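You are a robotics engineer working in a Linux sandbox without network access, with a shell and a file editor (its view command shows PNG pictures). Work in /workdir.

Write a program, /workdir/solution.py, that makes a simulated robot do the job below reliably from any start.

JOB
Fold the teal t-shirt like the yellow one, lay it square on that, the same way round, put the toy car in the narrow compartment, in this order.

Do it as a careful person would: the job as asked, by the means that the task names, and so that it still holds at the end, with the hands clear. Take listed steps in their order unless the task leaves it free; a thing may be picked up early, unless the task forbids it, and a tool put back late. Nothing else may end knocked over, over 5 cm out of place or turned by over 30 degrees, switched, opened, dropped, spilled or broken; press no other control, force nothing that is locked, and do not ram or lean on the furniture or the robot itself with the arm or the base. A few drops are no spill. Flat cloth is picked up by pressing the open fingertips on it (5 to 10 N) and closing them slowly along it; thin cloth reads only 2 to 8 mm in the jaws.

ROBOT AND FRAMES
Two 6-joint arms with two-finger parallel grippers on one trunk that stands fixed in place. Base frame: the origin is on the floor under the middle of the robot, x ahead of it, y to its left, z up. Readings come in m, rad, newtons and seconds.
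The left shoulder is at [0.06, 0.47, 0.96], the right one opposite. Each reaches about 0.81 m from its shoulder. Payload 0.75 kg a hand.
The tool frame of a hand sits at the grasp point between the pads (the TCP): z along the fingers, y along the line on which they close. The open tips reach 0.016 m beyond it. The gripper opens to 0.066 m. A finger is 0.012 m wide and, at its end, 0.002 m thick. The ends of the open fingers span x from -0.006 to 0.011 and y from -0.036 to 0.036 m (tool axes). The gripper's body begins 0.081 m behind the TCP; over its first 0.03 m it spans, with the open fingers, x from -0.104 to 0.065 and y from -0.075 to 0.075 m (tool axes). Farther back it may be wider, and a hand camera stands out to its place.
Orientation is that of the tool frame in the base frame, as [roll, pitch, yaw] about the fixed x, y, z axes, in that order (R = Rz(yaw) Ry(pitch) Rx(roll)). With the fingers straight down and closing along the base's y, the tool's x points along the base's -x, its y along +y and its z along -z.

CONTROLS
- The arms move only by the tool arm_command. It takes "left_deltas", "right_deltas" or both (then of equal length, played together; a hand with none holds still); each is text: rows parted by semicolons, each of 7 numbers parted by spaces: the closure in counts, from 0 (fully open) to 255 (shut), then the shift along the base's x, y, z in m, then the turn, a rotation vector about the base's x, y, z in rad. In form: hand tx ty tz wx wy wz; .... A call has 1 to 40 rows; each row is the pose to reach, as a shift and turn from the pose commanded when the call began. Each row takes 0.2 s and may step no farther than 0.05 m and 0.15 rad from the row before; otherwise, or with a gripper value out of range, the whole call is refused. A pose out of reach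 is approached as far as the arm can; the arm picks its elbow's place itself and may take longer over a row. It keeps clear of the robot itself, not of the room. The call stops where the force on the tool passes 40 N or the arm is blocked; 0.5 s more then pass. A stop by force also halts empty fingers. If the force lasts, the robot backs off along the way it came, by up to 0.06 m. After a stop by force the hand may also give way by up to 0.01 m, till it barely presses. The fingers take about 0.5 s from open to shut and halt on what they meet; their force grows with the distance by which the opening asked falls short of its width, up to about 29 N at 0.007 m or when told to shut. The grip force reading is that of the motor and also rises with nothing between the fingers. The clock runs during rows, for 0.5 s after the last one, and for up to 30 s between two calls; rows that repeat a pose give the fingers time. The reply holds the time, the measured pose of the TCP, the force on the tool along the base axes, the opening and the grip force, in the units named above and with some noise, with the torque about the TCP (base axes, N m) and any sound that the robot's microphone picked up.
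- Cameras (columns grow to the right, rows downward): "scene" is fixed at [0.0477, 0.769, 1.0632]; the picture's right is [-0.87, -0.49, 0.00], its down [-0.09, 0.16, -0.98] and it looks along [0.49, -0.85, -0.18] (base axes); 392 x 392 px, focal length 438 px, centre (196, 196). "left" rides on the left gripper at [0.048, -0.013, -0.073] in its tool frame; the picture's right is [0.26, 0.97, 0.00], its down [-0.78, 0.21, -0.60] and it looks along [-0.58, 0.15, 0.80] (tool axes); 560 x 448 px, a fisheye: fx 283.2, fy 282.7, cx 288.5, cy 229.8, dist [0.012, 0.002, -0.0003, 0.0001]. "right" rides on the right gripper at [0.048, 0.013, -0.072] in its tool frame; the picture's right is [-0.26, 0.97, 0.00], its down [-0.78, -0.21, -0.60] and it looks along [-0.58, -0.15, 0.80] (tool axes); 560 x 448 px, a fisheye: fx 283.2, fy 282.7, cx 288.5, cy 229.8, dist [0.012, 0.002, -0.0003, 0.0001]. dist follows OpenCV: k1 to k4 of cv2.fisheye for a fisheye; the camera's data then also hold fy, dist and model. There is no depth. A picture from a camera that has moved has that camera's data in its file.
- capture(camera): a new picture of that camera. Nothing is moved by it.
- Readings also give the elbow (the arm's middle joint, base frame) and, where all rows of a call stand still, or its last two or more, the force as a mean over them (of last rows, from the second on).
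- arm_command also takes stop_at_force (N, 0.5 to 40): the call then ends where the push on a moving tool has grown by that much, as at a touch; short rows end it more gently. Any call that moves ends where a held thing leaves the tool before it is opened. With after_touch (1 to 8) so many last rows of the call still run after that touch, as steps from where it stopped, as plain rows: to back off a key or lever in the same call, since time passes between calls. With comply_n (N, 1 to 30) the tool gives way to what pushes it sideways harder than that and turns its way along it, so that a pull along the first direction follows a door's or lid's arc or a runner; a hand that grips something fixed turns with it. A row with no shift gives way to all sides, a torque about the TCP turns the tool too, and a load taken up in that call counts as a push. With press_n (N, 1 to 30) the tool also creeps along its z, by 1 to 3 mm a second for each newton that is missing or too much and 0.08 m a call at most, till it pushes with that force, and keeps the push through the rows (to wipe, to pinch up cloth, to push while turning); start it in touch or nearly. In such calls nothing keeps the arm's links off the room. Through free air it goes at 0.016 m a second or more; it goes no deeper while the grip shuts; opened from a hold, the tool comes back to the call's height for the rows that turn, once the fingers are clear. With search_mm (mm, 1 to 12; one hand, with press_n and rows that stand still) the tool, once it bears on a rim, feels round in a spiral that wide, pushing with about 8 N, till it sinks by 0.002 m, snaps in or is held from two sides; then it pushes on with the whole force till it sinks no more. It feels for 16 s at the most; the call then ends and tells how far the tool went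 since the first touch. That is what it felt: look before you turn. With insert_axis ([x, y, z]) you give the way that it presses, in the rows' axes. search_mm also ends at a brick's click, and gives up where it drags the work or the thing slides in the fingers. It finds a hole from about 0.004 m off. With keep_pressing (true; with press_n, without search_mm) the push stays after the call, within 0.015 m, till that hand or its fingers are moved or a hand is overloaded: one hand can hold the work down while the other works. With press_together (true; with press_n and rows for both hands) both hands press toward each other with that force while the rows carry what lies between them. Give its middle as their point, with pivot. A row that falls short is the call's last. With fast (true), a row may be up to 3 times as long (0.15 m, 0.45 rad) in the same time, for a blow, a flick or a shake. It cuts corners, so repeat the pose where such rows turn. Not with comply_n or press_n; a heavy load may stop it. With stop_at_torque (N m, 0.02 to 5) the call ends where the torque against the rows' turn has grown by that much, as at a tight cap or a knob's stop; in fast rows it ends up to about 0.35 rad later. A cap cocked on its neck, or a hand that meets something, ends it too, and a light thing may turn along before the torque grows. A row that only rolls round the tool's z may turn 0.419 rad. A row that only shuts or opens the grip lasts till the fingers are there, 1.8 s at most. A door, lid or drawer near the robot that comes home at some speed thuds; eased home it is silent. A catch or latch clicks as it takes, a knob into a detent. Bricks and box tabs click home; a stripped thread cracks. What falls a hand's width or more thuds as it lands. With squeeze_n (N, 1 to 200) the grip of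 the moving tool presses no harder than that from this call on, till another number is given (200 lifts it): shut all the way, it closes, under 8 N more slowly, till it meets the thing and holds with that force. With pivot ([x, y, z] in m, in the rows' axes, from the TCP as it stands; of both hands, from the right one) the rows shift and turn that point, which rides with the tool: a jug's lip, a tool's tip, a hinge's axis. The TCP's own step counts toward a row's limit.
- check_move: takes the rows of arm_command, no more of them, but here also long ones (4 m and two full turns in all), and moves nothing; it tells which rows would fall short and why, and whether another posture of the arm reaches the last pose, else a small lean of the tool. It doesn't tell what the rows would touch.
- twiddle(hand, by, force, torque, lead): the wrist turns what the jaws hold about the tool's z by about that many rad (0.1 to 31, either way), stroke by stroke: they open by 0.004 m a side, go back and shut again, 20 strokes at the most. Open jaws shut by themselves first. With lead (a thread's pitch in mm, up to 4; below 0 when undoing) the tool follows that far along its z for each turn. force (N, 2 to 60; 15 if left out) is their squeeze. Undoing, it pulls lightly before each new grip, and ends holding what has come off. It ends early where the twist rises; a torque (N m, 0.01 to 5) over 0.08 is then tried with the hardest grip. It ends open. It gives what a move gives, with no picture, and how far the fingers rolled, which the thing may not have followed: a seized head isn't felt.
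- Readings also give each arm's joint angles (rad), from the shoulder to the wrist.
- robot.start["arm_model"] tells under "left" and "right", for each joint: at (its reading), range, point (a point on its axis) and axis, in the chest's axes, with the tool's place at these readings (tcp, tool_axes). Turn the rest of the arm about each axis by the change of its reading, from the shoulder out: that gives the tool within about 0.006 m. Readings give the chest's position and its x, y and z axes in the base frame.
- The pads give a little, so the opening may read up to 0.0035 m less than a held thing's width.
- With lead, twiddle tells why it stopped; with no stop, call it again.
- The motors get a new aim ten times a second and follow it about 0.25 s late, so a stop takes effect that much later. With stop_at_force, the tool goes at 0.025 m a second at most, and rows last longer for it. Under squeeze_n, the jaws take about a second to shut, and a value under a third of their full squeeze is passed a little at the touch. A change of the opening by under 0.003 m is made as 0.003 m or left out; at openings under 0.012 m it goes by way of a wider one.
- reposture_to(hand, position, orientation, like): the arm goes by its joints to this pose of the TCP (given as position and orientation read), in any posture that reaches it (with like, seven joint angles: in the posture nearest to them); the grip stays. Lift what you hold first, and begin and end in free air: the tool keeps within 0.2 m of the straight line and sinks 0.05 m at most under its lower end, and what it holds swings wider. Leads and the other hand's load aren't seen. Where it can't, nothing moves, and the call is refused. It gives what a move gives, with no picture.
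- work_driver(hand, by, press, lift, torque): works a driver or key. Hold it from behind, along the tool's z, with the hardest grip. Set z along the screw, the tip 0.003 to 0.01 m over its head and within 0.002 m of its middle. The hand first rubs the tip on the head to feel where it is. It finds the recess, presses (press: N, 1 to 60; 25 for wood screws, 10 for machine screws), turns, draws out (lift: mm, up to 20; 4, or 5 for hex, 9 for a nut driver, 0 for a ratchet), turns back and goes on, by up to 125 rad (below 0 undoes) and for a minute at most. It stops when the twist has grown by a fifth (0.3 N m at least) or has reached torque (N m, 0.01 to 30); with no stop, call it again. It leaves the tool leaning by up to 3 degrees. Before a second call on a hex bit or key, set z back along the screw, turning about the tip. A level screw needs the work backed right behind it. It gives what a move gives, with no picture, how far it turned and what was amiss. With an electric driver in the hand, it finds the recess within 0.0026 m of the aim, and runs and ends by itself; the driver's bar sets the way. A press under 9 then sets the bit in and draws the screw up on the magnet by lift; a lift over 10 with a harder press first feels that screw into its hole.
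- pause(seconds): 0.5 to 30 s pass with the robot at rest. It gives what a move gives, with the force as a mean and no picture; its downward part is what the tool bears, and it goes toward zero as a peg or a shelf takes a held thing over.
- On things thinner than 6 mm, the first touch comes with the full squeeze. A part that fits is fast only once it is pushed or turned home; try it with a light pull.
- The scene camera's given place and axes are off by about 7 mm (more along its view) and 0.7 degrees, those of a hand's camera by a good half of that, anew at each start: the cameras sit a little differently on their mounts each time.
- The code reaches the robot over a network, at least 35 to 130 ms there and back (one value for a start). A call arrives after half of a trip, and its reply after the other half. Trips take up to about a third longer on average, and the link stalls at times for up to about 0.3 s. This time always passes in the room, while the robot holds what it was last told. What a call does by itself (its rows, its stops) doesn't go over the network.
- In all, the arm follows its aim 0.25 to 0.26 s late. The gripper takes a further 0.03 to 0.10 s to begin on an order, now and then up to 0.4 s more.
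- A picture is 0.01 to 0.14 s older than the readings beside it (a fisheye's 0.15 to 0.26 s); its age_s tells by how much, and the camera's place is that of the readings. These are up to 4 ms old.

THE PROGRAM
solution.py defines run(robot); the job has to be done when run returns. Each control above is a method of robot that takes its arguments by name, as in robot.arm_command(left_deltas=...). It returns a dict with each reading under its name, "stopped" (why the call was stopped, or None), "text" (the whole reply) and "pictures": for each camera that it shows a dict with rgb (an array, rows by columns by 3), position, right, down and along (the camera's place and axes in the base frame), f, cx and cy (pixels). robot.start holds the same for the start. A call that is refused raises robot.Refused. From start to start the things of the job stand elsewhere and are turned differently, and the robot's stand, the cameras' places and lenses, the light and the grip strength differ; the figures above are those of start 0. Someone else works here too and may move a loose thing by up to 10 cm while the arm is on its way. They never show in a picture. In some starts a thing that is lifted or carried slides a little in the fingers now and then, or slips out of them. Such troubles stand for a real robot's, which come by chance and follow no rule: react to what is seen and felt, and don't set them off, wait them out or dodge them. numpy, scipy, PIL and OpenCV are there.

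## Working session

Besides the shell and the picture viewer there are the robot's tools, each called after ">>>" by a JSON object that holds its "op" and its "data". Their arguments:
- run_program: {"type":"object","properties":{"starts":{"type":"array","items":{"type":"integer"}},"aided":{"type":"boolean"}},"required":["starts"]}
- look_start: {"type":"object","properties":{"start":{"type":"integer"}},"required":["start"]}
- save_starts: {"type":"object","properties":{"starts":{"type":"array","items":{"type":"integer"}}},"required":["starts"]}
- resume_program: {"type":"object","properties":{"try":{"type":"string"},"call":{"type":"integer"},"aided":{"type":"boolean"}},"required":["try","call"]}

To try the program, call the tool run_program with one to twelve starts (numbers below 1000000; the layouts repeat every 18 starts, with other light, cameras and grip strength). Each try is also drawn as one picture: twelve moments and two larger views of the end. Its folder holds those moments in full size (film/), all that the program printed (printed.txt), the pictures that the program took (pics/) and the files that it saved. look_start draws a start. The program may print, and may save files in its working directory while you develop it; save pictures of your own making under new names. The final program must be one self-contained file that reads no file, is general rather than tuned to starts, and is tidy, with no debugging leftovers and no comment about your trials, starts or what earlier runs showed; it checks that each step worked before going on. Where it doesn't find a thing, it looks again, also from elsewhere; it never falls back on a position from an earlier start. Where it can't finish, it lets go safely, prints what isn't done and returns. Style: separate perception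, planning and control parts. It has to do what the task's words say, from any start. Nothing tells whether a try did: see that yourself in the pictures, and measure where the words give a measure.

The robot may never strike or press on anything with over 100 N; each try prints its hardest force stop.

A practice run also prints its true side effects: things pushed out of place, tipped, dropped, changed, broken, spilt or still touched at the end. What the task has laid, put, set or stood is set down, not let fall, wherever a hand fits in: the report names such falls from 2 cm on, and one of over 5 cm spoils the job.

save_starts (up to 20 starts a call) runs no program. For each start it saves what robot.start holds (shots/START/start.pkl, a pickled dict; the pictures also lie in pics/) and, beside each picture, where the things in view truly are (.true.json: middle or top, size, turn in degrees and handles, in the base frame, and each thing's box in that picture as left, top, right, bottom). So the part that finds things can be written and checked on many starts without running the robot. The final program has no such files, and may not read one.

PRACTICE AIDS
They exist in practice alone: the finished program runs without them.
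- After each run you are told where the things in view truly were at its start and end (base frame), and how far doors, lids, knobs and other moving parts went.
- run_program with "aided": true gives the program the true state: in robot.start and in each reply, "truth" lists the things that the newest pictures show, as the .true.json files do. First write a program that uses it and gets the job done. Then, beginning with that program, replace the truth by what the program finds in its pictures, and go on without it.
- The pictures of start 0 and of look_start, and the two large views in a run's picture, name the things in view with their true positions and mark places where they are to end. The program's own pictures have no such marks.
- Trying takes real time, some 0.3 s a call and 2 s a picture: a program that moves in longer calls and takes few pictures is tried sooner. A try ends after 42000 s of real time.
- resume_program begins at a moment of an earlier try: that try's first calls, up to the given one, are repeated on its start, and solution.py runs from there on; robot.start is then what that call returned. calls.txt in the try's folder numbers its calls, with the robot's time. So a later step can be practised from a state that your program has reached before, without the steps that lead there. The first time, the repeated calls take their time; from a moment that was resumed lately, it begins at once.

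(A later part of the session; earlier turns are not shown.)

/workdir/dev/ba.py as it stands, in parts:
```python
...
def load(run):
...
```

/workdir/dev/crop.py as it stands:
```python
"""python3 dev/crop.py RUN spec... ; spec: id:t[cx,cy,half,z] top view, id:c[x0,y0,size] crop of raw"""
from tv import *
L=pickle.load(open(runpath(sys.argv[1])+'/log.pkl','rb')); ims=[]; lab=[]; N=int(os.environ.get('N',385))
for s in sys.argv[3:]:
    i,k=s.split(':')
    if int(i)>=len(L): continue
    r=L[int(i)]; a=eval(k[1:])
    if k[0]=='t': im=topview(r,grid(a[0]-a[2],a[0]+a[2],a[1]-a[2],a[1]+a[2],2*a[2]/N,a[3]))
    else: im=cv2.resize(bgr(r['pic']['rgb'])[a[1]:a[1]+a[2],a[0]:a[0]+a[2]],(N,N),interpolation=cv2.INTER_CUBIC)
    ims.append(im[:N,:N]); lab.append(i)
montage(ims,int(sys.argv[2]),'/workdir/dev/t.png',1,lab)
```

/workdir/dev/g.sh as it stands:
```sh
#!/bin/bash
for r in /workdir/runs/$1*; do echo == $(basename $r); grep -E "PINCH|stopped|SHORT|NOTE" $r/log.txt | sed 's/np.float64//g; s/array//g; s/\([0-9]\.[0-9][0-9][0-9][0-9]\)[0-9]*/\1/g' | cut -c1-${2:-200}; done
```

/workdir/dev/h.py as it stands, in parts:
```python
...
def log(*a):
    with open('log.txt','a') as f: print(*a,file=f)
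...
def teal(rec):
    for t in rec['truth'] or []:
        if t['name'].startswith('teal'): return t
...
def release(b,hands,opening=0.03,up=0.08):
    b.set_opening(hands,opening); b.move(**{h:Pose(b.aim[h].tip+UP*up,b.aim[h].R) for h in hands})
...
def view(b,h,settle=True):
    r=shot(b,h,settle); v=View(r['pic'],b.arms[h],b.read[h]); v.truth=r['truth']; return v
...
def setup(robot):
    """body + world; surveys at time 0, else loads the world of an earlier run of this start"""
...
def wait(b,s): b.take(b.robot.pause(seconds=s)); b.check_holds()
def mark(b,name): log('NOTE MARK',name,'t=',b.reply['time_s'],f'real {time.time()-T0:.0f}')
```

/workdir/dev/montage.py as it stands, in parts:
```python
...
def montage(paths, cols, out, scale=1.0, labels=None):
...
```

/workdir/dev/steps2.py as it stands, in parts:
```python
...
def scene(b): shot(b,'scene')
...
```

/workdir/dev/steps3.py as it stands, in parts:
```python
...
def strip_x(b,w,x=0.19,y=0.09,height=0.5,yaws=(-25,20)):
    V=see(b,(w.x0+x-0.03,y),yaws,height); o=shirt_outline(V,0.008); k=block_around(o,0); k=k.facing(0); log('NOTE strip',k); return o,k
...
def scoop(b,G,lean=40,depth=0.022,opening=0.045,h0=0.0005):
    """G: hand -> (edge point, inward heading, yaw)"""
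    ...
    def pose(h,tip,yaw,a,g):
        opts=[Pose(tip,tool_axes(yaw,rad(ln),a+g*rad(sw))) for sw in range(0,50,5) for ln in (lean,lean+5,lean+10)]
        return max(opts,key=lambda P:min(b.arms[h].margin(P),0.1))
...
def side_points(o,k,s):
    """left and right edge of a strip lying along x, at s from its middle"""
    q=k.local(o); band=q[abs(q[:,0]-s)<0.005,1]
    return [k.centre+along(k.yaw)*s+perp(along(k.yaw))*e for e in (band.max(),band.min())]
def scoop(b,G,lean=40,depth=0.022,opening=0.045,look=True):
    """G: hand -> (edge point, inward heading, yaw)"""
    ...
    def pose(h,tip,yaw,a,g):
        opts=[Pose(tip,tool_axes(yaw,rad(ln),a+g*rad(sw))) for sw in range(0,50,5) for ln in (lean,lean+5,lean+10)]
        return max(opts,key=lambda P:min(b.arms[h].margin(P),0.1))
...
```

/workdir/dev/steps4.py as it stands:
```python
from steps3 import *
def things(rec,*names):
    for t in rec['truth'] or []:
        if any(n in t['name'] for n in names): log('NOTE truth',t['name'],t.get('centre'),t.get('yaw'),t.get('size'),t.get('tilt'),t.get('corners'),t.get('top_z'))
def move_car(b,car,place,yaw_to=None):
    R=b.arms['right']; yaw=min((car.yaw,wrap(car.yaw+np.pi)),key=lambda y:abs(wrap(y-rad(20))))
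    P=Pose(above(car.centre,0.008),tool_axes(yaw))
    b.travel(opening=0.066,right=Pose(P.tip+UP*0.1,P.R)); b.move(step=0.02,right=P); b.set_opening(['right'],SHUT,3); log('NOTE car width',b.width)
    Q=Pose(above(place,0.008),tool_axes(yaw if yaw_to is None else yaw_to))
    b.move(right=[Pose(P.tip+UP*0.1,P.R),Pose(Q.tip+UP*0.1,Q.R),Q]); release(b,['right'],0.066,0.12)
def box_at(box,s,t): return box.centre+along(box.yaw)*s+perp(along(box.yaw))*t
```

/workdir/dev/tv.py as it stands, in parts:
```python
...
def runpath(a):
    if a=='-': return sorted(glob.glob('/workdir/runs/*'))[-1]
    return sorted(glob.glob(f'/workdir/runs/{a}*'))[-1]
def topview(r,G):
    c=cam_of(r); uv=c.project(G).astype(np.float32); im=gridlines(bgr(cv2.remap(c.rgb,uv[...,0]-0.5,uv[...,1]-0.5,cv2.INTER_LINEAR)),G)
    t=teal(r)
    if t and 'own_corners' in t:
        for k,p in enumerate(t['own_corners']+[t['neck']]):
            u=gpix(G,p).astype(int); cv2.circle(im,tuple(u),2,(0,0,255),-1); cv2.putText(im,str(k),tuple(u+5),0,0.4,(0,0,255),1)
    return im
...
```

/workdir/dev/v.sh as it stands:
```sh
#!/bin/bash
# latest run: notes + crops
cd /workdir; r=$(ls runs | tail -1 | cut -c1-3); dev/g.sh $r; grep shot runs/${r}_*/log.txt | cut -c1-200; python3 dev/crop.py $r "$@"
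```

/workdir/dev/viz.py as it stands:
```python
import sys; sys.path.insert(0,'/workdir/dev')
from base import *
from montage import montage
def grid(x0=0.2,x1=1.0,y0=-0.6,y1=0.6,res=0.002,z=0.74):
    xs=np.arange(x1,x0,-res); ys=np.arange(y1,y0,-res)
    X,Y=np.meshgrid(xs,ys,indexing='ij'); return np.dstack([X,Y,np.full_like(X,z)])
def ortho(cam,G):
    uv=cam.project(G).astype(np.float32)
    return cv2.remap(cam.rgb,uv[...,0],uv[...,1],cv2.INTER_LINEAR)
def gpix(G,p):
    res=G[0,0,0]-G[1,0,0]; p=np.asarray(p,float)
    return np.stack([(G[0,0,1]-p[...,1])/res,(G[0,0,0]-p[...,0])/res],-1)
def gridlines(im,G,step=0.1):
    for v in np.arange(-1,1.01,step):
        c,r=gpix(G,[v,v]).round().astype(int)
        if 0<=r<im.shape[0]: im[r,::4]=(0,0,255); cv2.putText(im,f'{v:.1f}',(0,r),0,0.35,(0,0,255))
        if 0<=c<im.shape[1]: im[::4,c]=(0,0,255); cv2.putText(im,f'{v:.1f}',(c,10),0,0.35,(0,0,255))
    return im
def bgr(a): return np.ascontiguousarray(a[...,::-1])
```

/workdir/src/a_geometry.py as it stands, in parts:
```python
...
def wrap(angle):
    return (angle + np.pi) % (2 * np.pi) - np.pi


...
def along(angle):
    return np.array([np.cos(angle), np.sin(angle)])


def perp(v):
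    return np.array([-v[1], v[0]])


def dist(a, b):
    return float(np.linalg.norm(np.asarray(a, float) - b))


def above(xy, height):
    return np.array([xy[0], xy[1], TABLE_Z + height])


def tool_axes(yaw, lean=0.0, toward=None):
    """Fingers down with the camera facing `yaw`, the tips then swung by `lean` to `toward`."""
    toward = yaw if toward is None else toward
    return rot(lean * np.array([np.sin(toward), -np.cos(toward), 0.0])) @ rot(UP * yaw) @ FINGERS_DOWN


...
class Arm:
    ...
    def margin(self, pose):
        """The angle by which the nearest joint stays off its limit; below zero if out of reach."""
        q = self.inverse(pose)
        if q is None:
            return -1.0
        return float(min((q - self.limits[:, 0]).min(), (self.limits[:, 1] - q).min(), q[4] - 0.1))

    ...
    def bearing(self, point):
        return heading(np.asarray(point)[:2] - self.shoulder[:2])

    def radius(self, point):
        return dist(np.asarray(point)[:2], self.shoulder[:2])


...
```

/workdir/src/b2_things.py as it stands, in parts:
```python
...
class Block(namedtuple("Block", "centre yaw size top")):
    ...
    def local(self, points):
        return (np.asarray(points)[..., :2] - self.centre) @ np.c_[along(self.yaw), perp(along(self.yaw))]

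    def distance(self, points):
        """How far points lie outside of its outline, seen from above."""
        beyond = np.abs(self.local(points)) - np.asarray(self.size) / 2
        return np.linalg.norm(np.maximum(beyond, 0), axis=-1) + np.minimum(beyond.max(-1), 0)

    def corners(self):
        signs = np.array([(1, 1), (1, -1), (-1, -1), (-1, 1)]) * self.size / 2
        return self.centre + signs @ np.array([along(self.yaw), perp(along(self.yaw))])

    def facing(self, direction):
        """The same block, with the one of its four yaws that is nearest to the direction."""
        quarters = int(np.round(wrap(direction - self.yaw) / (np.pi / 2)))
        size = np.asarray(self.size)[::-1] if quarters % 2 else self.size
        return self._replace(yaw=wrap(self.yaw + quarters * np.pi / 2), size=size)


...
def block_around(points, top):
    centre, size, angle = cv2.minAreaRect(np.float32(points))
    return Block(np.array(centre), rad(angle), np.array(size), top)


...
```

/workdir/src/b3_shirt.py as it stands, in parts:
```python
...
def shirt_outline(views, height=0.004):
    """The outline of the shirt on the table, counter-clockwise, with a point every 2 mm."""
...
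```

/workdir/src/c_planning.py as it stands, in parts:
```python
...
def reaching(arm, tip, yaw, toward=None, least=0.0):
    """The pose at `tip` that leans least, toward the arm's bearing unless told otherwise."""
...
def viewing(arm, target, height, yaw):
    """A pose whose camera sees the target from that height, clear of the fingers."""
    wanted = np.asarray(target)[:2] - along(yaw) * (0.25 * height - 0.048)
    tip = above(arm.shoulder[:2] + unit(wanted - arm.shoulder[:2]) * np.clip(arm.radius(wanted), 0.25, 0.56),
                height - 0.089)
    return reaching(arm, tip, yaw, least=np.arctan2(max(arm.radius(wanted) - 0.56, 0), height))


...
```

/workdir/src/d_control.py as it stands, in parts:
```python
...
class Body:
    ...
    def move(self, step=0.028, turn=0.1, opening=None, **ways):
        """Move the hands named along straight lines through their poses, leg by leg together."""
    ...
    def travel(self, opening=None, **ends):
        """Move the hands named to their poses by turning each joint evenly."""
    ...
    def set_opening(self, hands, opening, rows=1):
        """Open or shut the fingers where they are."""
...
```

View /workdir/dev/t.png

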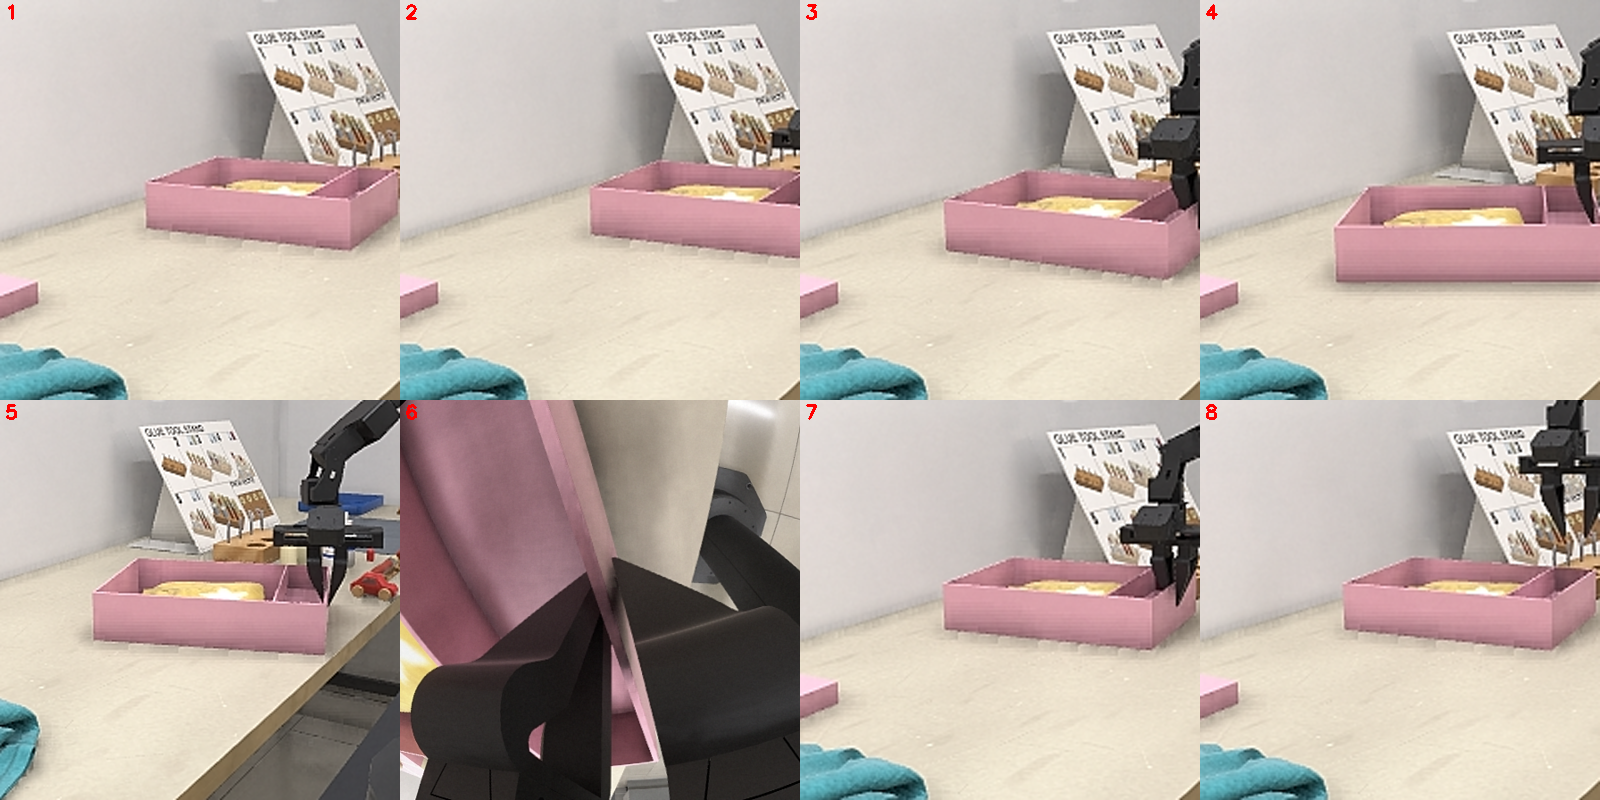

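```bash
cd /workdir; cat >> dev/steps4.py <<'EOF'
def side_pose(arm,tip,yaw,a,lean=40):
    g=np.sign(wrap(arm.bearing(tip)-a))
    opts=[Pose(tip,tool_axes(yaw,rad(ln),a+g*rad(sw))) for sw in range(0,50,5) for ln in (lean,lean+5,lean+10)]
    return max(opts,key=lambda P:min(arm.margin(P),0.1))
def low_flip(b,w,inset=0.085,top=0.07,inward=0.008,side=0.015):
    o,k=strip_x(b,w,y=0.13); u=along(k.yaw); P=side_points(o,k,inset-k.size[0]/2); log('NOTE points',P)
    A=(k.yaw-np.pi/2,k.yaw+np.pi/2); Y=(k.yaw,k.yaw)
    scoop(b,{h:(p,a,y) for h,p,a,y in zip(HANDS,P,A,Y)},look=False)
    p=[q+along(a)*inward for q,a in zip(P,A)]; hem=k.centre+u*k.size[0]/2; back=hem[0]-max(w.x0+0.2,0.51)-0.04
    def go(legs):
        W={h:[side_pose(b.arms[h],above(q+u*s+perp(u)*side*(s!=0),z),y+g*rad(t)*m,a) for s,z,t in legs] for h,q,y,a,g,m in zip(HANDS,p,Y,A,(1,-1),(0.94,0.8))}
        log('NOTE margins',{h:[round(b.arms[h].margin(x),2) for x in W[h]] for h in W}); b.move(step=0.025,turn=0.13,**W)
    go([(0,0.02,0),(0.015-back,0.025,0),(-back,top-0.01,50),(0.01-back,top,100)]); scene(b); c=np.mean(teal(SHOTS[-1])['own_corners'][:2],0)
    T=(c[:2]-np.mean(p,0))@u-inset+0.01; log('NOTE T',T,back,b.width)
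    go([(0.05-back,top,150),(0.11-back,top-0.005,180),(T-0.02,0.05,180),(T,0.028,180)]); scene(b)
    b.set_opening(list(HANDS),0.04,3)
    b.move(step=0.015,**{h:[Pose(b.aim[h].tip-b.aim[h].R[:,2]*0.04,b.aim[h].R),Pose(b.aim[h].tip-b.aim[h].R[:,2]*0.05+UP*0.08,b.aim[h].R)] for h in HANDS}); scene(b); b.travel(right=PARK)
def packet_x(b,w):
    V=see(b,(w.x0+0.12,0.17),(-25,20),0.35); o=shirt_outline(V,0.012); k=block_around(o,0).facing(0); log('NOTE packet',k); return o,k
def moved(block,old,new):
    q=old.local(block.centre); return block._replace(centre=box_at(new,*q),yaw=block.yaw+new.yaw-old.yaw)
def scoop_pose(e,a,yaw,lean,s,z,op):
    R=tool_axes(yaw,rad(lean),a); low=R[:,1]*-np.sign(R[2,1]); return Pose(above(e+along(a)*s,z)-low*op/2,R)
def plan_box(b,w,k,P,hold,lean):
    L,R=b.arms['left'],b.arms['right']; best=None; pile=w.pile
    hand=[scoop_pose(P[1],k.yaw+np.pi/2,k.yaw,lean,s,0,0.066) for s in (-0.016,0.02)]
    for yaw in rad(np.arange(0,46,5)):
        for x in np.arange(w.x0+0.11,0.66,0.01):
            for y in np.arange(-0.25,0.0,0.01):
                box=w.box._replace(centre=np.array([x,y]),yaw=yaw); c=moved(pile,w.box,box).centre+along(yaw)*hold; n=perp(along(yaw))
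                reach=min(0.725-L.radius(c+0.08*n),0.725-R.radius(c-0.08*n))
                room=min([min(box.distance(p.tip+HAND_HULL@p.R.T)[(p.tip+HAND_HULL@p.R.T)[:,2]<box.top+0.01],default=1) for p in hand]+[box.distance(k.corners()).min()-0.02,k.distance(box.corners()).min()-0.02])
                s=min(reach,room-0.01,box_at(box,-0.156,0)[0]-0.27)-0.01*yaw
                if best is None or s>best[0]: best=(s,box,reach,room)
    log('NOTE plan',best); return best[1]
def move_box(b,old,new,via=None):
    R=b.arms['right']
    def at(box,z): return reaching(R,above(box_at(box,-box.size[0]/2,0),z),box.yaw+np.pi/2)
    b.travel(opening=0.03,right=at(old,0.13)); b.move(step=0.015,right=at(old,0.045)); b.set_opening(['right'],SHUT,3); log('NOTE wall',b.width)
    b.move(step=0.02,turn=0.06,right=at(new,0.045)); release(b,['right'],0.03,0.1)
def carry(b,w,hold=-0.01,lean=40):
    o,k=packet_x(b,w); P=side_points(o,k,hold); box=plan_box(b,w,k,P,hold,lean)
    move_car(b,w.car,(w.x0+0.04,-0.43),0); move_box(b,w.box,box); pile=moved(w.pile,w.box,box); w.moved=box
    A=(k.yaw-np.pi/2,k.yaw+np.pi/2); b.travel(right=Pose(above(P[1]+[0,-0.05],0.2),tool_axes(k.yaw,rad(lean),A[1])))
    scoop(b,{h:(p,a,k.yaw) for h,p,a in zip(HANDS,P,A)},lean,0.024,0.064); mark(b,'scooped')
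    half=dist(*P)/2-0.012
    def go(legs):
        W={h:[side_pose(b.arms[h],above(c+g*half*perp(along(y)),z),y,y-g*np.pi/2) for c,y,z in legs] for h,g in zip(HANDS,(1,-1))}
        log('NOTE margins',{h:[round(b.arms[h].margin(x),2) for x in W[h]] for h in W}); b.move(step=0.02,turn=0.08,**W)
    c0=np.mean(P,0); y1=box.yaw; c1=pile.centre+along(y1)*(hold+0.005)
    go([(c0,k.yaw,0.05),(c0,k.yaw,0.17)]); scene(b); go([(c1,y1,0.17)]); scene(b); go([(c1,y1,0.11)]); scene(b); go([(c1,y1,0.07)]); scene(b)
    b.set_opening(list(HANDS),0.035,3)
    b.move(step=0.015,**{h:[Pose(b.aim[h].tip-b.aim[h].R[:,2]*0.04,b.aim[h].R),Pose(b.aim[h].tip-b.aim[h].R[:,2]*0.05+UP*0.08,b.aim[h].R)] for h in HANDS}); scene(b)
    b.travel(left=Pose(np.array([0.33,0.42,1.05]),tool_axes(0))); see(b,pile.centre,(np.degrees(y1),),0.38,'right'); things(SHOTS[-1],'yellow','box','teal')
EOF
cat > solution.py <<'EOF'
import sys; sys.path.insert(0,'/workdir/dev')
from steps4 import *
def run(robot):
    b,w=setup(robot); mark(b,'setup')
    low_flip(b,w); mark(b,'flipped')
    carry(b,w)
EOF
```

```text
(no output)
```

>>> {"op": "resume_program", "data": {"try": "041_start0", "call": 63, "aided": true}}

```text
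start 0: the program ran to its end; ended at 233 s after 60 calls; force stops 0; side effects: none; picture: runs/045_start0/film.png
truly, at the start (base frame, m): teal t-shirt middle [0.573, 0.34, 0.762], its own corners (two of the hem, then the upper outer ends) [[0.488, 0.322, 0.742], [0.578, 0.256, 0.741], [0.635, 0.278, 0.741], [0.464, 0.392, 0.741]], the middle of its top edge [0.634, 0.346, 0.742], 26% lying open; toy car middle [0.475, -0.253, 0.759], turned 115.0 degrees
truly, at the end (base frame, m): teal t-shirt middle [0.445, -0.2, 0.802], its own corners (two of the hem, then the upper outer ends) [[0.502, -0.116, 0.782], [0.507, -0.217, 0.787], [0.421, -0.202, 0.793], [0.396, -0.161, 0.789]], the middle of its top edge [0.529, -0.187, 0.786], 26% lying open; toy car middle [0.372, -0.432, 0.759], turned -177.0 degrees; narrow compartment top [0.324, -0.215, 0.77], turned -87.0 degrees; folded yellow t-shirt middle [0.478, -0.206, 0.774], turned -87.0 degrees; pink gift box middle [0.446, -0.209, 0.774], turned -87.0 degrees; small glue bottle middle [0.485, -0.52, 0.793], turned -90.0 degrees; spare roller sleeve middle [0.563, -0.495, 0.77], turned 90.0 degrees
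```

```bash
cd /workdir; N=400 dev/v.sh 4 "3:c[40,120,272]" "4:c[40,120,272]" "6:t[0.45,0.15,0.16,0.755]" "7:c[80,120,272]" "8:c[56,0,448]" "9:c[56,0,448]" "10:c[80,60,292]" "11:c[100,80,220]" "12:c[100,80,220]" "13:c[100,80,220]" "14:c[100,80,220]" "15:t[0.53,-0.15,0.18,0.8]" | cut -c1-200 | grep -v "shot [0-9] "
```

```text
== 045_start0
NOTE world Table(near=(0.3345), far=(1.0124), left=(0.4715)) -0.05
NOTE MARK setup t= 121.9 real 15
NOTE strip Block(centre=([0.5456, 0.1348]), yaw=(-0.0959), size=([0.3881, 0.1768]), top=0)
NOTE points [([0.4454, 0.2323]), ([0.4293, 0.0646])]
NOTE scoop margins [0.54, 0.13]
NOTE table {'left': (-0.0003), 'right': (0.0038)}
PINCH scoop left 0.0053 [0.4419 0.2083 0.7455]
PINCH scoop right 0.0047 [0.4296 0.0869 0.7498]
NOTE margins {'left': [0.57, 0.59, 0.61, 0.63], 'right': [0.25, 0.19, 0.21, 0.25]}
NOTE T 0.0125 0.1642 {'left': 0.0042, 'right': 0.0042}
NOTE margins {'left': [0.67, 0.74, 0.67, 0.57], 'right': [0.32, 0.27, 0.25, 0.21]}
NOTE MARK flipped t= 156.5 real 293
NOTE packet Block(centre=([0.4517, 0.1548]), yaw=(-0.0437), size=([0.1922, 0.2046]), top=0)
NOTE plan ((0.0182), Block(centre=([ 0.4445, -0.2   ]), yaw=(0.0872), size=([0.3126, 0.2142]), top=(0.8066)), 0.0193, (0.0321))
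NOTE car width {'left': 0.0659, 'right': 0.027}
NOTE wall {'left': 0.0659, 'right': 0.0027}
NOTE scoop margins [0.58, 0.11]
NOTE table {'left': (0.0007), 'right': (0.0035)}
PINCH scoop left 0.0074 [0.4438 0.2292 0.7478]
PINCH scoop right 0.0078 [0.4356 0.0808 0.7511]
NOTE MARK scooped t= 207.2 real 409
NOTE margins {'left': [0.67, 0.93], 'right': [0.29, 0.46]}
NOTE margins {'left': [0.24], 'right': [0.86]}
NOTE margins {'left': [0.2], 'right': [0.75]}
NOTE margins {'left': [0.15], 'right': [0.66]}
NOTE truth teal t-shirt [0.445, -0.2, 0.802] None None None [[0.375, -0.109, 0.8], [0.399, -0.306, 0.795], [0.534, -0.262, 0.796], [0.508, -0.103, 0.817]] 0.832
NOTE truth folded yellow t-shirt [0.478, -0.206, 0.774] -87.0 [0.18, 0.199, 0.02] 0 None None
NOTE truth pink gift box [0.446, -0.209, 0.774] -87.0 [0.216, 0.312, 0.068] 0 None None
  shot 10 scene truth [[0.503, 0.229, 0.832], [0.474, 0.134, 0.829], [0.397, 0.159, 0.892], [0.382, 0.212, 0.893]] [0.501, 0.162, 0.876] 0.25 0.938
  shot 11 scene truth [[0.507, -0.114, 0.833], [0.497, -0.209, 0.829], [0.418, -0.196, 0.892], [0.394, -0.146, 0.894]] [0.52, -0.175, 0.876] 0.25 0.94
  shot 12 scene truth [[0.504, -0.117, 0.786], [0.5, -0.209, 0.792], [0.42, -0.197, 0.835], [0.395, -0.147, 0.835]] [0.521, -0.175, 0.82] 0.25 0.881
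  shot 13 scene truth [[0.503, -0.115, 0.783], [0.503, -0.214, 0.786], [0.419, -0.197, 0.796], [0.394, -0.149, 0.798]] [0.522, -0.177, 0.786] 0.25 0.844
  shot 14 scene truth [[0.502, -0.116, 0.782], [0.507, -0.217, 0.787], [0.421, -0.202, 0.793], [0.396, -0.161, 0.789]] [0.529, -0.187, 0.786] 0.26 0.832
  shot 15 right truth [[0.502, -0.116, 0.782], [0.507, -0.217, 0.787], [0.421, -0.202, 0.793], [0.396, -0.161, 0.789]] [0.529, -0.187, 0.786] 0.26 0.832
```

View /workdir/dev/t.png

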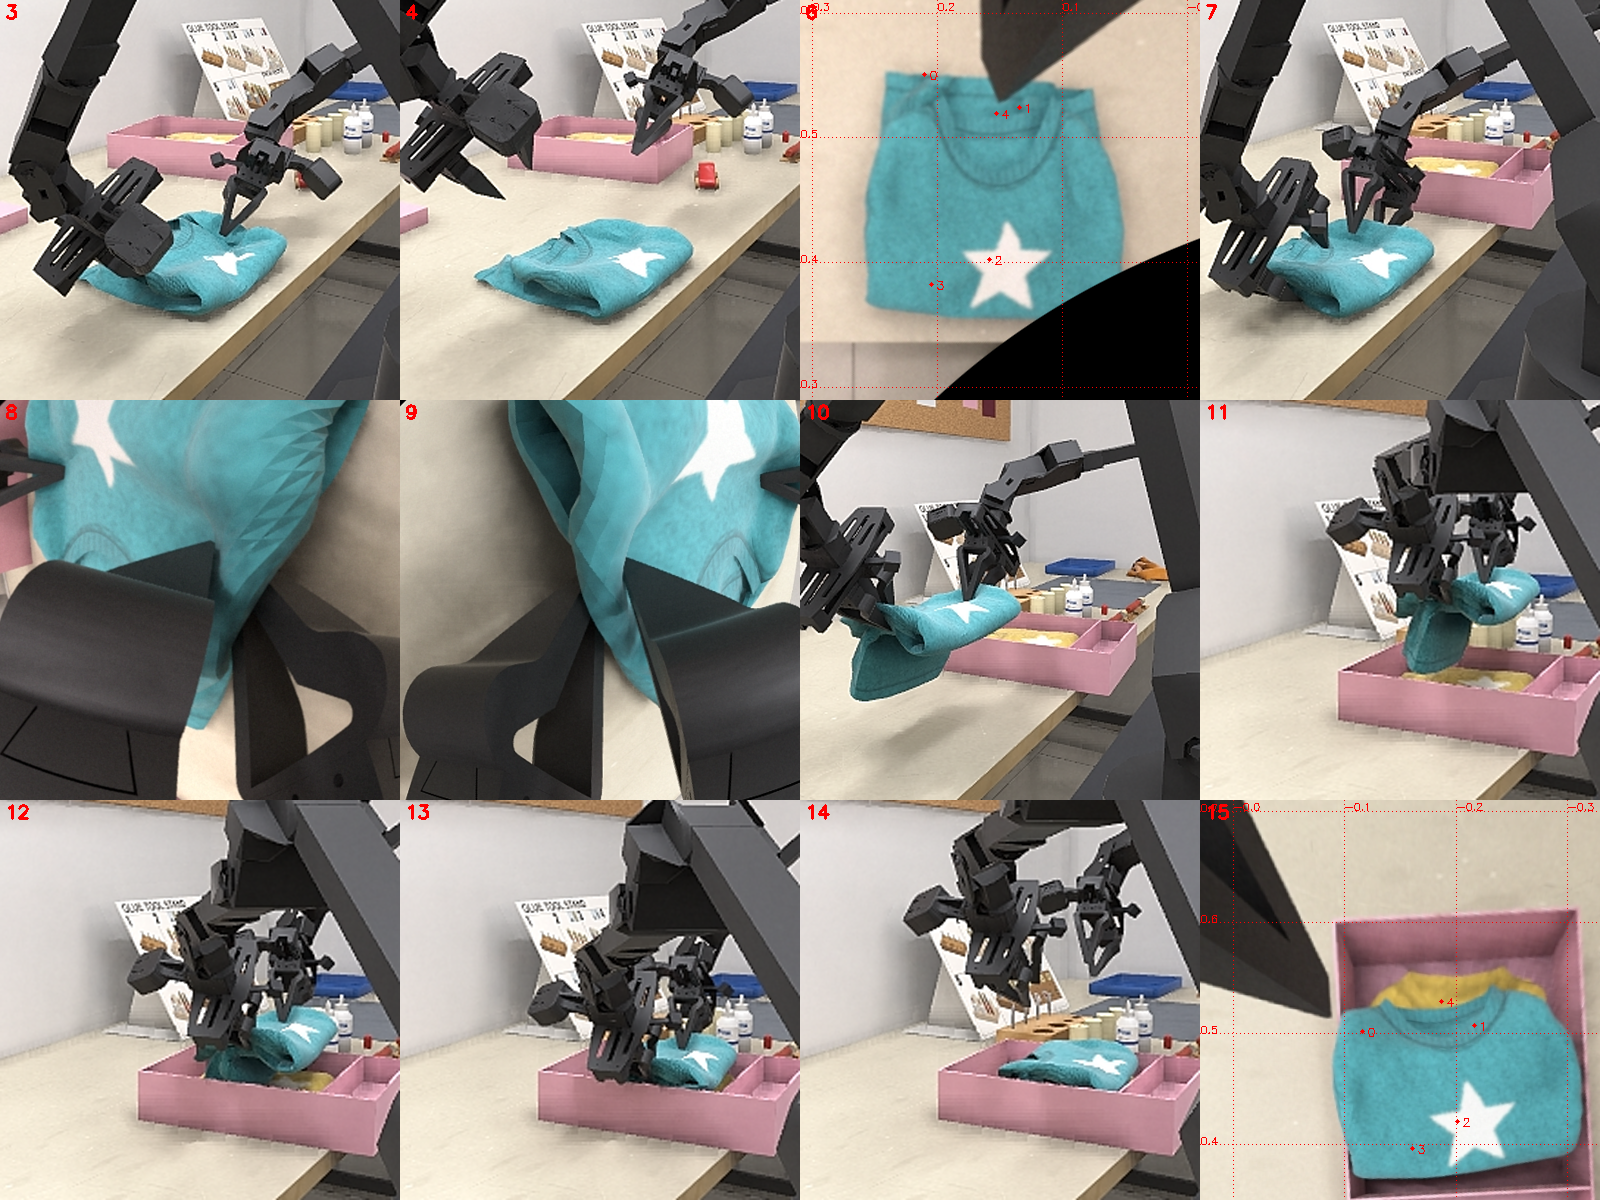

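```bash
cd /workdir; for r in 024 025 026 027 028 029 030 031 032 033; do for d in runs/${r}_*; do echo "$d: $(grep -c shot $d/log.txt) shots; $(grep MARK $d/log.txt | sed 's/NOTE MARK //; s/real.*//' | tr '\n' ' ')"; done; done; dev/g.sh 030; dev/g.sh 033
```

```text
runs/024_start0: 13 shots; setup t= 2.3  pinched t= 19.6  regrasped t= 33.7  laid t= 44.1  sidehold t= 55.6  taut t= 67.0  fold1 t= 72.5  fold2 t= 89.1  fold3 t= 116.5  
runs/024_start3: 11 shots; setup t= 2.4  pinched t= 20.3  regrasped t= 35.0  laid t= 46.5  sidehold t= 63.1  taut t= 74.4  fold1 t= 81.0  fold2 t= 97.8  fold3 t= 112.4  
runs/025_start0: 6 shots; setup t= 55.6  fold1 t= 70.6  fold2 t= 96.7  fold3 t= 124.6  
runs/026_start3: 2 shots; setup t= 63.1  fold1 t= 78.7  
runs/027_start0: 5 shots; setup t= 44.1  fold1 t= 70.0  
runs/028_start0: 8 shots; setup t= 44.1  fold1 t= 70.6  fold2 t= 103.5  fold3 t= 131.5  
runs/029_start0: 7 shots; setup t= 44.1  fold1 t= 74.4  
runs/030_start0: 9 shots; setup t= 44.1  fold1 t= 75.6  fold2 t= 103.1  fold3 t= 125.8  
runs/031_start0: 18 shots; setup t= 77.7  fold2 t= 103.3  fold3 t= 132.1  grasp t= 163.4  laid t= 185.2  
runs/032_start0: 4 shots; setup t= 77.7  fold2 t= 102.0  
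runs/033_start0: 6 shots; setup t= 77.7  fold2 t= 102.0  fold3 t= 129.0  
== 030_start0
NOTE world Table(near=(0.3345), far=(1.0124), left=(0.4715)) -0.05
NOTE MARK setup t= 44.1 real 9
NOTE lie Lie(origin=([0.2771, 0.0581]), angle=(-0.8895), fit=0.9719)
NOTE shoulder edge 0.3478
PINCH left [0.6032 0.1797 0.7412] at [0.6018 0.18   0.7402] 0.0038 4.9
NOTE span 0.3131
NOTE margins {'left': [0.18, 0.22, 0.17], 'right': [0.32, 0.26, 0.29]}
NOTE margins {'left': [0.25, 0.26, 0.25, 0.67, 0.65, 0.57], 'right': [0.15, 0.17, 0.26, 0.24, 0.43, 0.44]}
NOTE MARK fold1 t= 75.6 real 266
NOTE lie Lie(origin=([ 0.4157, -0.052 ]), angle=(0.0251), fit=0.9765)
NOTE edge -1 [10  6  3  2 -1  0  4  0 -1 -1 -4 -2 -2 -2 -1  0  0  2  3  6]
NOTE corners Corner(place=([ 0.5475, -0.0628]), inward=([-0.6547,  0.7559]), sharpness=(1.5002)) Corner(place=([0.6407, 0.2287]), inward=([-0.9595, -0.2816]), sharpness=(1.6659))
PINCH left [0.6346 0.2269 0.7421] at [0.633  0.2236 0.7413] 0.0034 8.7
PINCH right [ 0.5413 -0.047   0.7421] at [ 0.5385 -0.0427  0.7462] 0.0025 5.0
NOTE flaps [(0.1306), 0.03]
NOTE margins {'left': [0.19, 0.29, 0.56, 0.66], 'right': [0.19, 0.18, 0.16, 0.15]}
NOTE margins {'left': [0.75, 0.74, 0.67], 'right': [0.16, 0.18, 0.16]}
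NOTE MARK fold2 t= 103.1 real 418
NOTE strip Block(centre=([0.4113, 0.1288]), yaw=(1.6979), size=([0.3966, 0.1655]), top=0)
PINCH left [ 0.4402 -0.0571  0.7428] at [ 0.442  -0.0561  0.7439] 0.0032 7.6
NOTE MARK fold3 t= 125.8 real 537
NOTE packet Block(centre=([0.3932, 0.265 ]), yaw=(1.6476), size=([0.2115, 0.1628]), top=0)
NOTE grasp margin -1.0
== 033_start0
NOTE world Table(near=(0.3345), far=(1.0124), left=(0.4715)) -0.05
NOTE MARK setup t= 77.7 real 3
NOTE lie Lie(origin=([ 0.4156, -0.0516]), angle=(0.0217), fit=0.9765)
NOTE edge -1 [ 7  3  0 -1 -4  0  5  0 -2 -2 -4 -3 -2 -2 -1  0  2  2  3  6]
NOTE corners Corner(place=([ 0.5493, -0.0613]), inward=([-0.7078,  0.7064]), sharpness=(1.5107)) Corner(place=([0.6403, 0.2286]), inward=([-0.9577, -0.2878]), sharpness=(1.6326))
PINCH left [0.6342 0.2268 0.7421] at [0.6323 0.2247 0.7415] 0.0036 6.7
PINCH right [ 0.542  -0.046   0.7421] at [ 0.5402 -0.0423  0.7465] 0.0023 28.9
NOTE flaps [(0.0979), 0.033]
NOTE margins {'left': [0.15, 0.21, 0.46, 0.56, 0.62, 0.61, 0.59], 'right': [0.16, 0.17, 0.18, 0.19, 0.19, 0.17, 0.17]}
NOTE MARK fold2 t= 102.0 real 134
NOTE strip Block(centre=([0.4236, 0.1282]), yaw=(1.6220), size=([0.3897, 0.1792]), top=0)
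NOTE ends [0.4218 0.3066] [ 0.4383 -0.0646]
PINCH left [0.4222 0.2976 0.74  ] at [0.4224 0.2961 0.7405] 0.0025 9.1
NOTE MARK fold3 t= 129.0 real 255
NOTE packet Block(centre=([0.4288, 0.0086]), yaw=(-1.6263), size=([0.1886, 0.1835]), top=0)
NOTE shift 0.03
```

```bash
cd /workdir; python3 - <<'EOF'
import sys; sys.path.insert(0,'/workdir/dev')
from tv import *
ims=[];lab=[]
def add(run,i,mode):
    L=pickle.load(open(f'/workdir/runs/{run}/log.pkl','rb')); r=L[i]
    if mode=='t': im=topview(r,grid(0.24,0.78,-0.12,0.48,0.0015,0.745))
    else: im=cv2.resize(bgr(r['pic']['rgb'])[:,56:504] if r['side']!='scene' else bgr(r['pic']['rgb']),(360,360))
    ims.append(im); lab.append(f'{run}:{i}')
add('024_start0',1,'t'); add('024_start0',2,'r'); add('024_start0',3,'r'); add('030_start0',0,'t'); add('030_start0',1,'t'); add('030_start0',2,'t'); add('033_start0',3,'t'); add('024_start3',5,'t')
montage(ims,4,'/workdir/dev/t.png',1,lab)
EOF
cat dev/steps.py | sed -n 1,3p >/dev/null; grep -E "^  shot" runs/030_start0/log.txt | head -4 | cut -c1-200; dev/g.sh 024 | head -12
```

```text
  shot 0 left truth [[0.51, 0.126, 0.742], [0.348, -0.009, 0.759], [0.632, 0.06, 0.748], [0.358, 0.403, 0.741]] [0.564, 0.284, 0.742] 0.69 0.783
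  shot 1 left truth [[0.552, -0.063, 0.742], [0.41, -0.036, 0.749], [0.461, 0.228, 0.752], [0.636, 0.234, 0.75]] [0.417, 0.312, 0.742] 0.74 0.773
  shot 2 left truth [[0.552, -0.063, 0.742], [0.41, -0.036, 0.749], [0.461, 0.228, 0.752], [0.636, 0.234, 0.75]] [0.417, 0.312, 0.742] 0.74 0.773
  shot 3 scene truth [[0.506, -0.047, 0.763], [0.417, -0.038, 0.75], [0.464, 0.225, 0.752], [0.485, 0.218, 0.857]] [0.421, 0.31, 0.742] 0.52 0.872
== 024_start0
NOTE world Table(near=(0.3345), far=(1.0124), left=(0.4715)) -0.05
NOTE MARK setup t= 2.3 real 3
NOTE corner Corner(place=([0.4552, 0.3866]), inward=([ 0.8916, -0.4528]), sharpness=(1.4007))
PINCH left [0.4659 0.3812 0.74  ] at [0.4673 0.3767 0.7409] 0.0029 29.4
NOTE MARK pinched t= 19.6 real 85
NOTE q [[  22.   38.   71.   69.   72. -103.]
NOTE ends [[0.483, 0.057, 0.94], [0.482, 0.124, 0.944]] holder [0.4756 0.1198 1.3357]
PINCH air 0.0025 span 0.4049
NOTE MARK regrasped t= 33.7 real 281
NOTE margins {'left': [0.27, 0.27, 0.25, 0.72, 0.65, 0.46], 'right': [0.23, 0.2, 0.21, 0.27, 0.27, 0.29]}
NOTE MARK laid t= 44.1 real 403
```

View /workdir/dev/t.png

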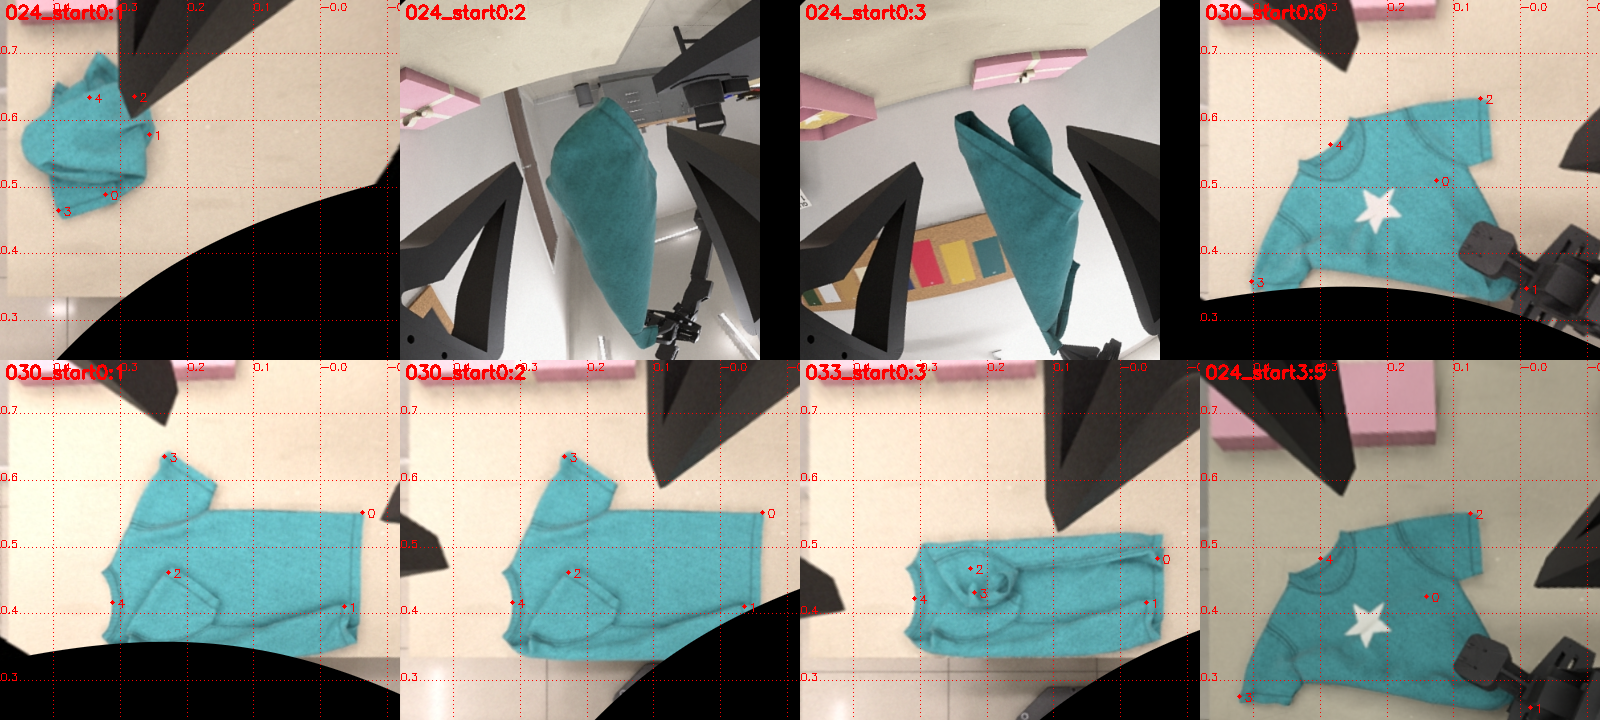

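```bash
cd /workdir; cat > dev/pick.py <<'EOF'
"""python3 dev/pick.py cols N  RUN_startS:id:t[cx,cy,half,z] | RUN:id:c[x0,y0,size] | RUN:id:r"""
from tv import *
N=int(sys.argv[2]); ims=[]; lab=[]; C={}
for s in sys.argv[3:]:
    run,i,k=s.split(':'); p=runpath(run)
    if p not in C: C[p]=pickle.load(open(p+'/log.pkl','rb'))
    if int(i)>=len(C[p]): continue
    r=C[p][int(i)]; a=eval(k[1:] or '0')
    if k[0]=='t': im=topview(r,grid(a[0]-a[2],a[0]+a[2],a[1]-a[2],a[1]+a[2],2*a[2]/N,a[3]))
    else:
        a=a or ([0,0,392] if r['side']=='scene' else [56,0,448]); im=cv2.resize(bgr(r['pic']['rgb'])[a[1]:a[1]+a[2],a[0]:a[0]+a[2]],(N,N),interpolation=cv2.INTER_CUBIC)
    ims.append(im[:N,:N]); lab.append(f'{run}:{i}')
montage(ims,int(sys.argv[1]),'/workdir/dev/t.png',1,lab)
EOF
grep "shot" runs/030_start0/log.txt runs/032_start0/log.txt | cut -c1-140; T="t[0.44,0.13,0.22,0.75]"; python3 dev/pick.py 4 400 030:3:r 030:4:$T 031:3:$T 032:3:$T
```

```text
runs/030_start0/log.txt:  shot 0 left truth [[0.51, 0.126, 0.742], [0.348, -0.009, 0.759], [0.632, 0.06, 0.748], [0.358, 0.403, 0.741]] [0.5
runs/030_start0/log.txt:  shot 1 left truth [[0.552, -0.063, 0.742], [0.41, -0.036, 0.749], [0.461, 0.228, 0.752], [0.636, 0.234, 0.75]] [0.
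runs/030_start0/log.txt:  shot 2 left truth [[0.552, -0.063, 0.742], [0.41, -0.036, 0.749], [0.461, 0.228, 0.752], [0.636, 0.234, 0.75]] [0.
runs/030_start0/log.txt:  shot 3 scene truth [[0.506, -0.047, 0.763], [0.417, -0.038, 0.75], [0.464, 0.225, 0.752], [0.485, 0.218, 0.857]] [
runs/030_start0/log.txt:  shot 4 left truth [[0.492, -0.051, 0.751], [0.417, -0.037, 0.75], [0.465, 0.227, 0.748], [0.376, 0.211, 0.774]] [0
runs/030_start0/log.txt:  shot 5 left truth [[0.492, -0.051, 0.751], [0.417, -0.037, 0.75], [0.465, 0.227, 0.748], [0.376, 0.211, 0.774]] [0
runs/030_start0/log.txt:  shot 6 scene truth [[0.404, 0.123, 0.812], [0.367, 0.106, 0.749], [0.465, 0.225, 0.748], [0.377, 0.207, 0.774]] [0
runs/030_start0/log.txt:  shot 7 left truth [[0.39, 0.281, 0.778], [0.356, 0.201, 0.751], [0.461, 0.273, 0.747], [0.366, 0.272, 0.761]] [0.4
runs/030_start0/log.txt:  shot 8 left truth [[0.39, 0.281, 0.778], [0.356, 0.201, 0.751], [0.461, 0.273, 0.747], [0.366, 0.272, 0.761]] [0.4
runs/032_start0/log.txt:  shot 0 left truth [[0.552, -0.063, 0.742], [0.41, -0.036, 0.749], [0.461, 0.228, 0.752], [0.636, 0.234, 0.75]] [0.
runs/032_start0/log.txt:  shot 1 left truth [[0.552, -0.063, 0.742], [0.41, -0.036, 0.749], [0.461, 0.228, 0.752], [0.636, 0.234, 0.75]] [0.
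runs/032_start0/log.txt:  shot 2 left truth [[0.478, -0.048, 0.748], [0.416, -0.039, 0.75], [0.436, 0.213, 0.76], [0.374, 0.209, 0.779]] [0.
runs/032_start0/log.txt:  shot 3 left truth [[0.478, -0.048, 0.748], [0.416, -0.039, 0.75], [0.436, 0.213, 0.76], [0.374, 0.209, 0.779]] [0.
```

View /workdir/dev/t.png

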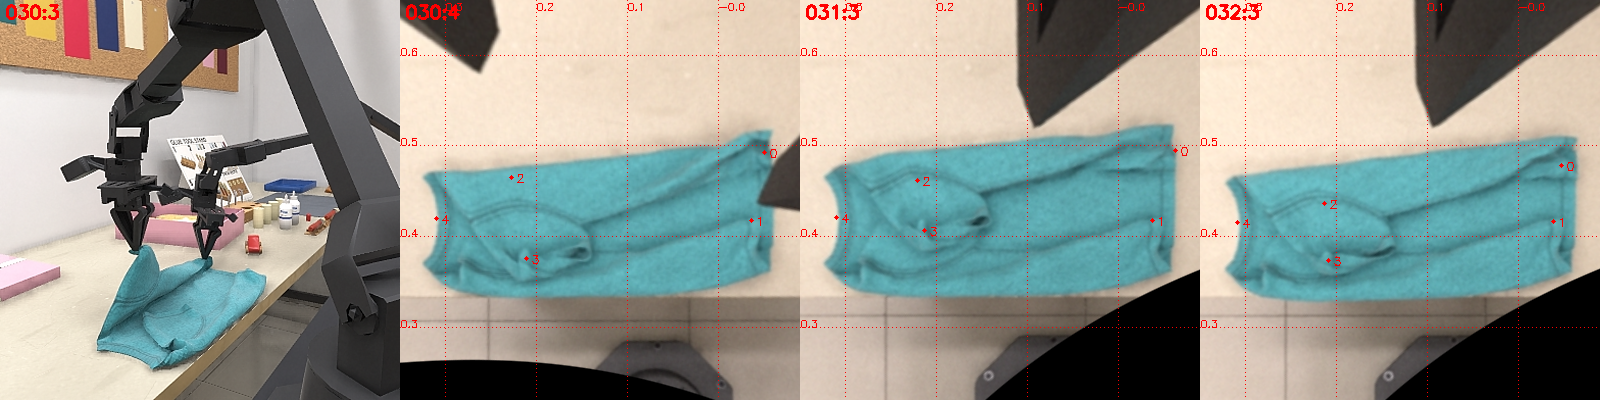

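```bash
cd /workdir; grep -h -o "SHORT.*" runs/*/log.txt | cut -c1-230 | sort | uniq | awk 'NR%6==1' | head -8; grep -h -o "stopped in.*" runs/*/log.txt | sed 's/row [0-9]*/row N/' | cut -c1-100 | sort | uniq -c | sort -rn | head; cat > solution.py <<'EOF'
import sys; sys.path.insert(0,'/workdir/dev')
from steps4 import *
def run(robot):
    b,w=setup(robot); R=b.arms['right']; car=w.car; L=b.arms['left']
    b.travel(opening=0.066,right=viewing(R,car.centre,0.2,rad(20))); view(b,'right')
    b.travel(right=Pose(above(car.centre+[-0.06,-0.03],0.06),tool_axes(rad(25),rad(25)))); view(b,'right')
    b.travel(opening=0.0,left=Pose(np.array([0.27,0.40,0.92]),tool_axes(rad(-60)))); wait(b,1); scene(b); log('NOTE',b.pose('left'))
    b.travel(opening=0.03,left=Pose(np.array([0.27,0.40,0.92]),tool_axes(rad(-150)))); wait(b,1); scene(b); log('NOTE',b.pose('left'))
    r=b.robot.arm_command(left_deltas='; '.join(f'0 {0.045*i:.3f} 0 0 0 0 0' for i in range(1,14))); log('NOTE',r['text'],r['stopped'],list(r))
    r=b.robot.arm_command(left_deltas='; '.join(f'0 {-0.045*i:.3f} 0 0 0 0 0' for i in range(1,5))); log('NOTE',r['left_position'])
EOF
```

```text
SHORT  arm can: row 19 (row 19: the arm would meet the other arm; short by 0.009 m and 0.035 rad)
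SHORT s far as the arm can: row 10 (row 10: the arm is stretched; short by 0.012 m and 0.052 rad)
      3 stopped in row N (left hand): the force on the tool passed its limit at 40 N (the readings 
      2 stopped in row N (left hand): the held thing left the tool; the commanded pose is now the measured o
      1 stopped in row N (right hand): the force on the tool passed its limit at 41 N (the reading 
```

>>> {"op": "run_program", "data": {"starts": [0], "aided": true}}

```text
start 0: the program ran to its end; ended at 21 s after 16 calls; force stops 0; side effects: none; picture: runs/046_start0/film.png
truly, at the start (base frame, m): teal t-shirt middle [0.573, 0.34, 0.762], its own corners (two of the hem, then the upper outer ends) [[0.488, 0.322, 0.742], [0.578, 0.256, 0.741], [0.635, 0.278, 0.741], [0.464, 0.392, 0.741]], the middle of its top edge [0.634, 0.346, 0.742], 26% lying open; toy car middle [0.475, -0.253, 0.759], turned 115.0 degrees
truly, at the end (base frame, m): teal t-shirt middle [0.573, 0.34, 0.762], its own corners (two of the hem, then the upper outer ends) [[0.488, 0.322, 0.742], [0.578, 0.256, 0.741], [0.635, 0.278, 0.741], [0.464, 0.392, 0.741]], the middle of its top edge [0.634, 0.346, 0.742], 26% lying open; toy car middle [0.475, -0.253, 0.759], turned 115.0 degrees; narrow compartment top [0.601, -0.318, 0.77], turned -82.0 degrees; small glue bottle middle [0.485, -0.52, 0.793], turned -90.0 degrees; spare roller sleeve middle [0.563, -0.495, 0.77], turned 90.0 degrees; pink gift box middle [0.721, -0.301, 0.774], turned -82.0 degrees; round paste brush middle [0.396, -0.554, 0.757], turned 0.0 degrees; spare roller sleeve middle [0.563, -0.558, 0.77], turned 90.0 degrees; small glue bottle middle [0.485, -0.592, 0.793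], turned -70.0 degrees; folded yellow t-shirt middle [0.754, -0.296, 0.774], turned -82.0 degrees; spare roller sleeve middle [0.563, -0.621, 0.77], turned 90.0 degrees; red nozzle cap middle [0.455, -0.66, 0.751], turned 90.0 degrees; spare roller sleeve middle [0.563, -0.684, 0.77], turned 90.0 degrees; round paste brush middle [0.396, -0.728, 0.757], turned 0.0 degrees
```

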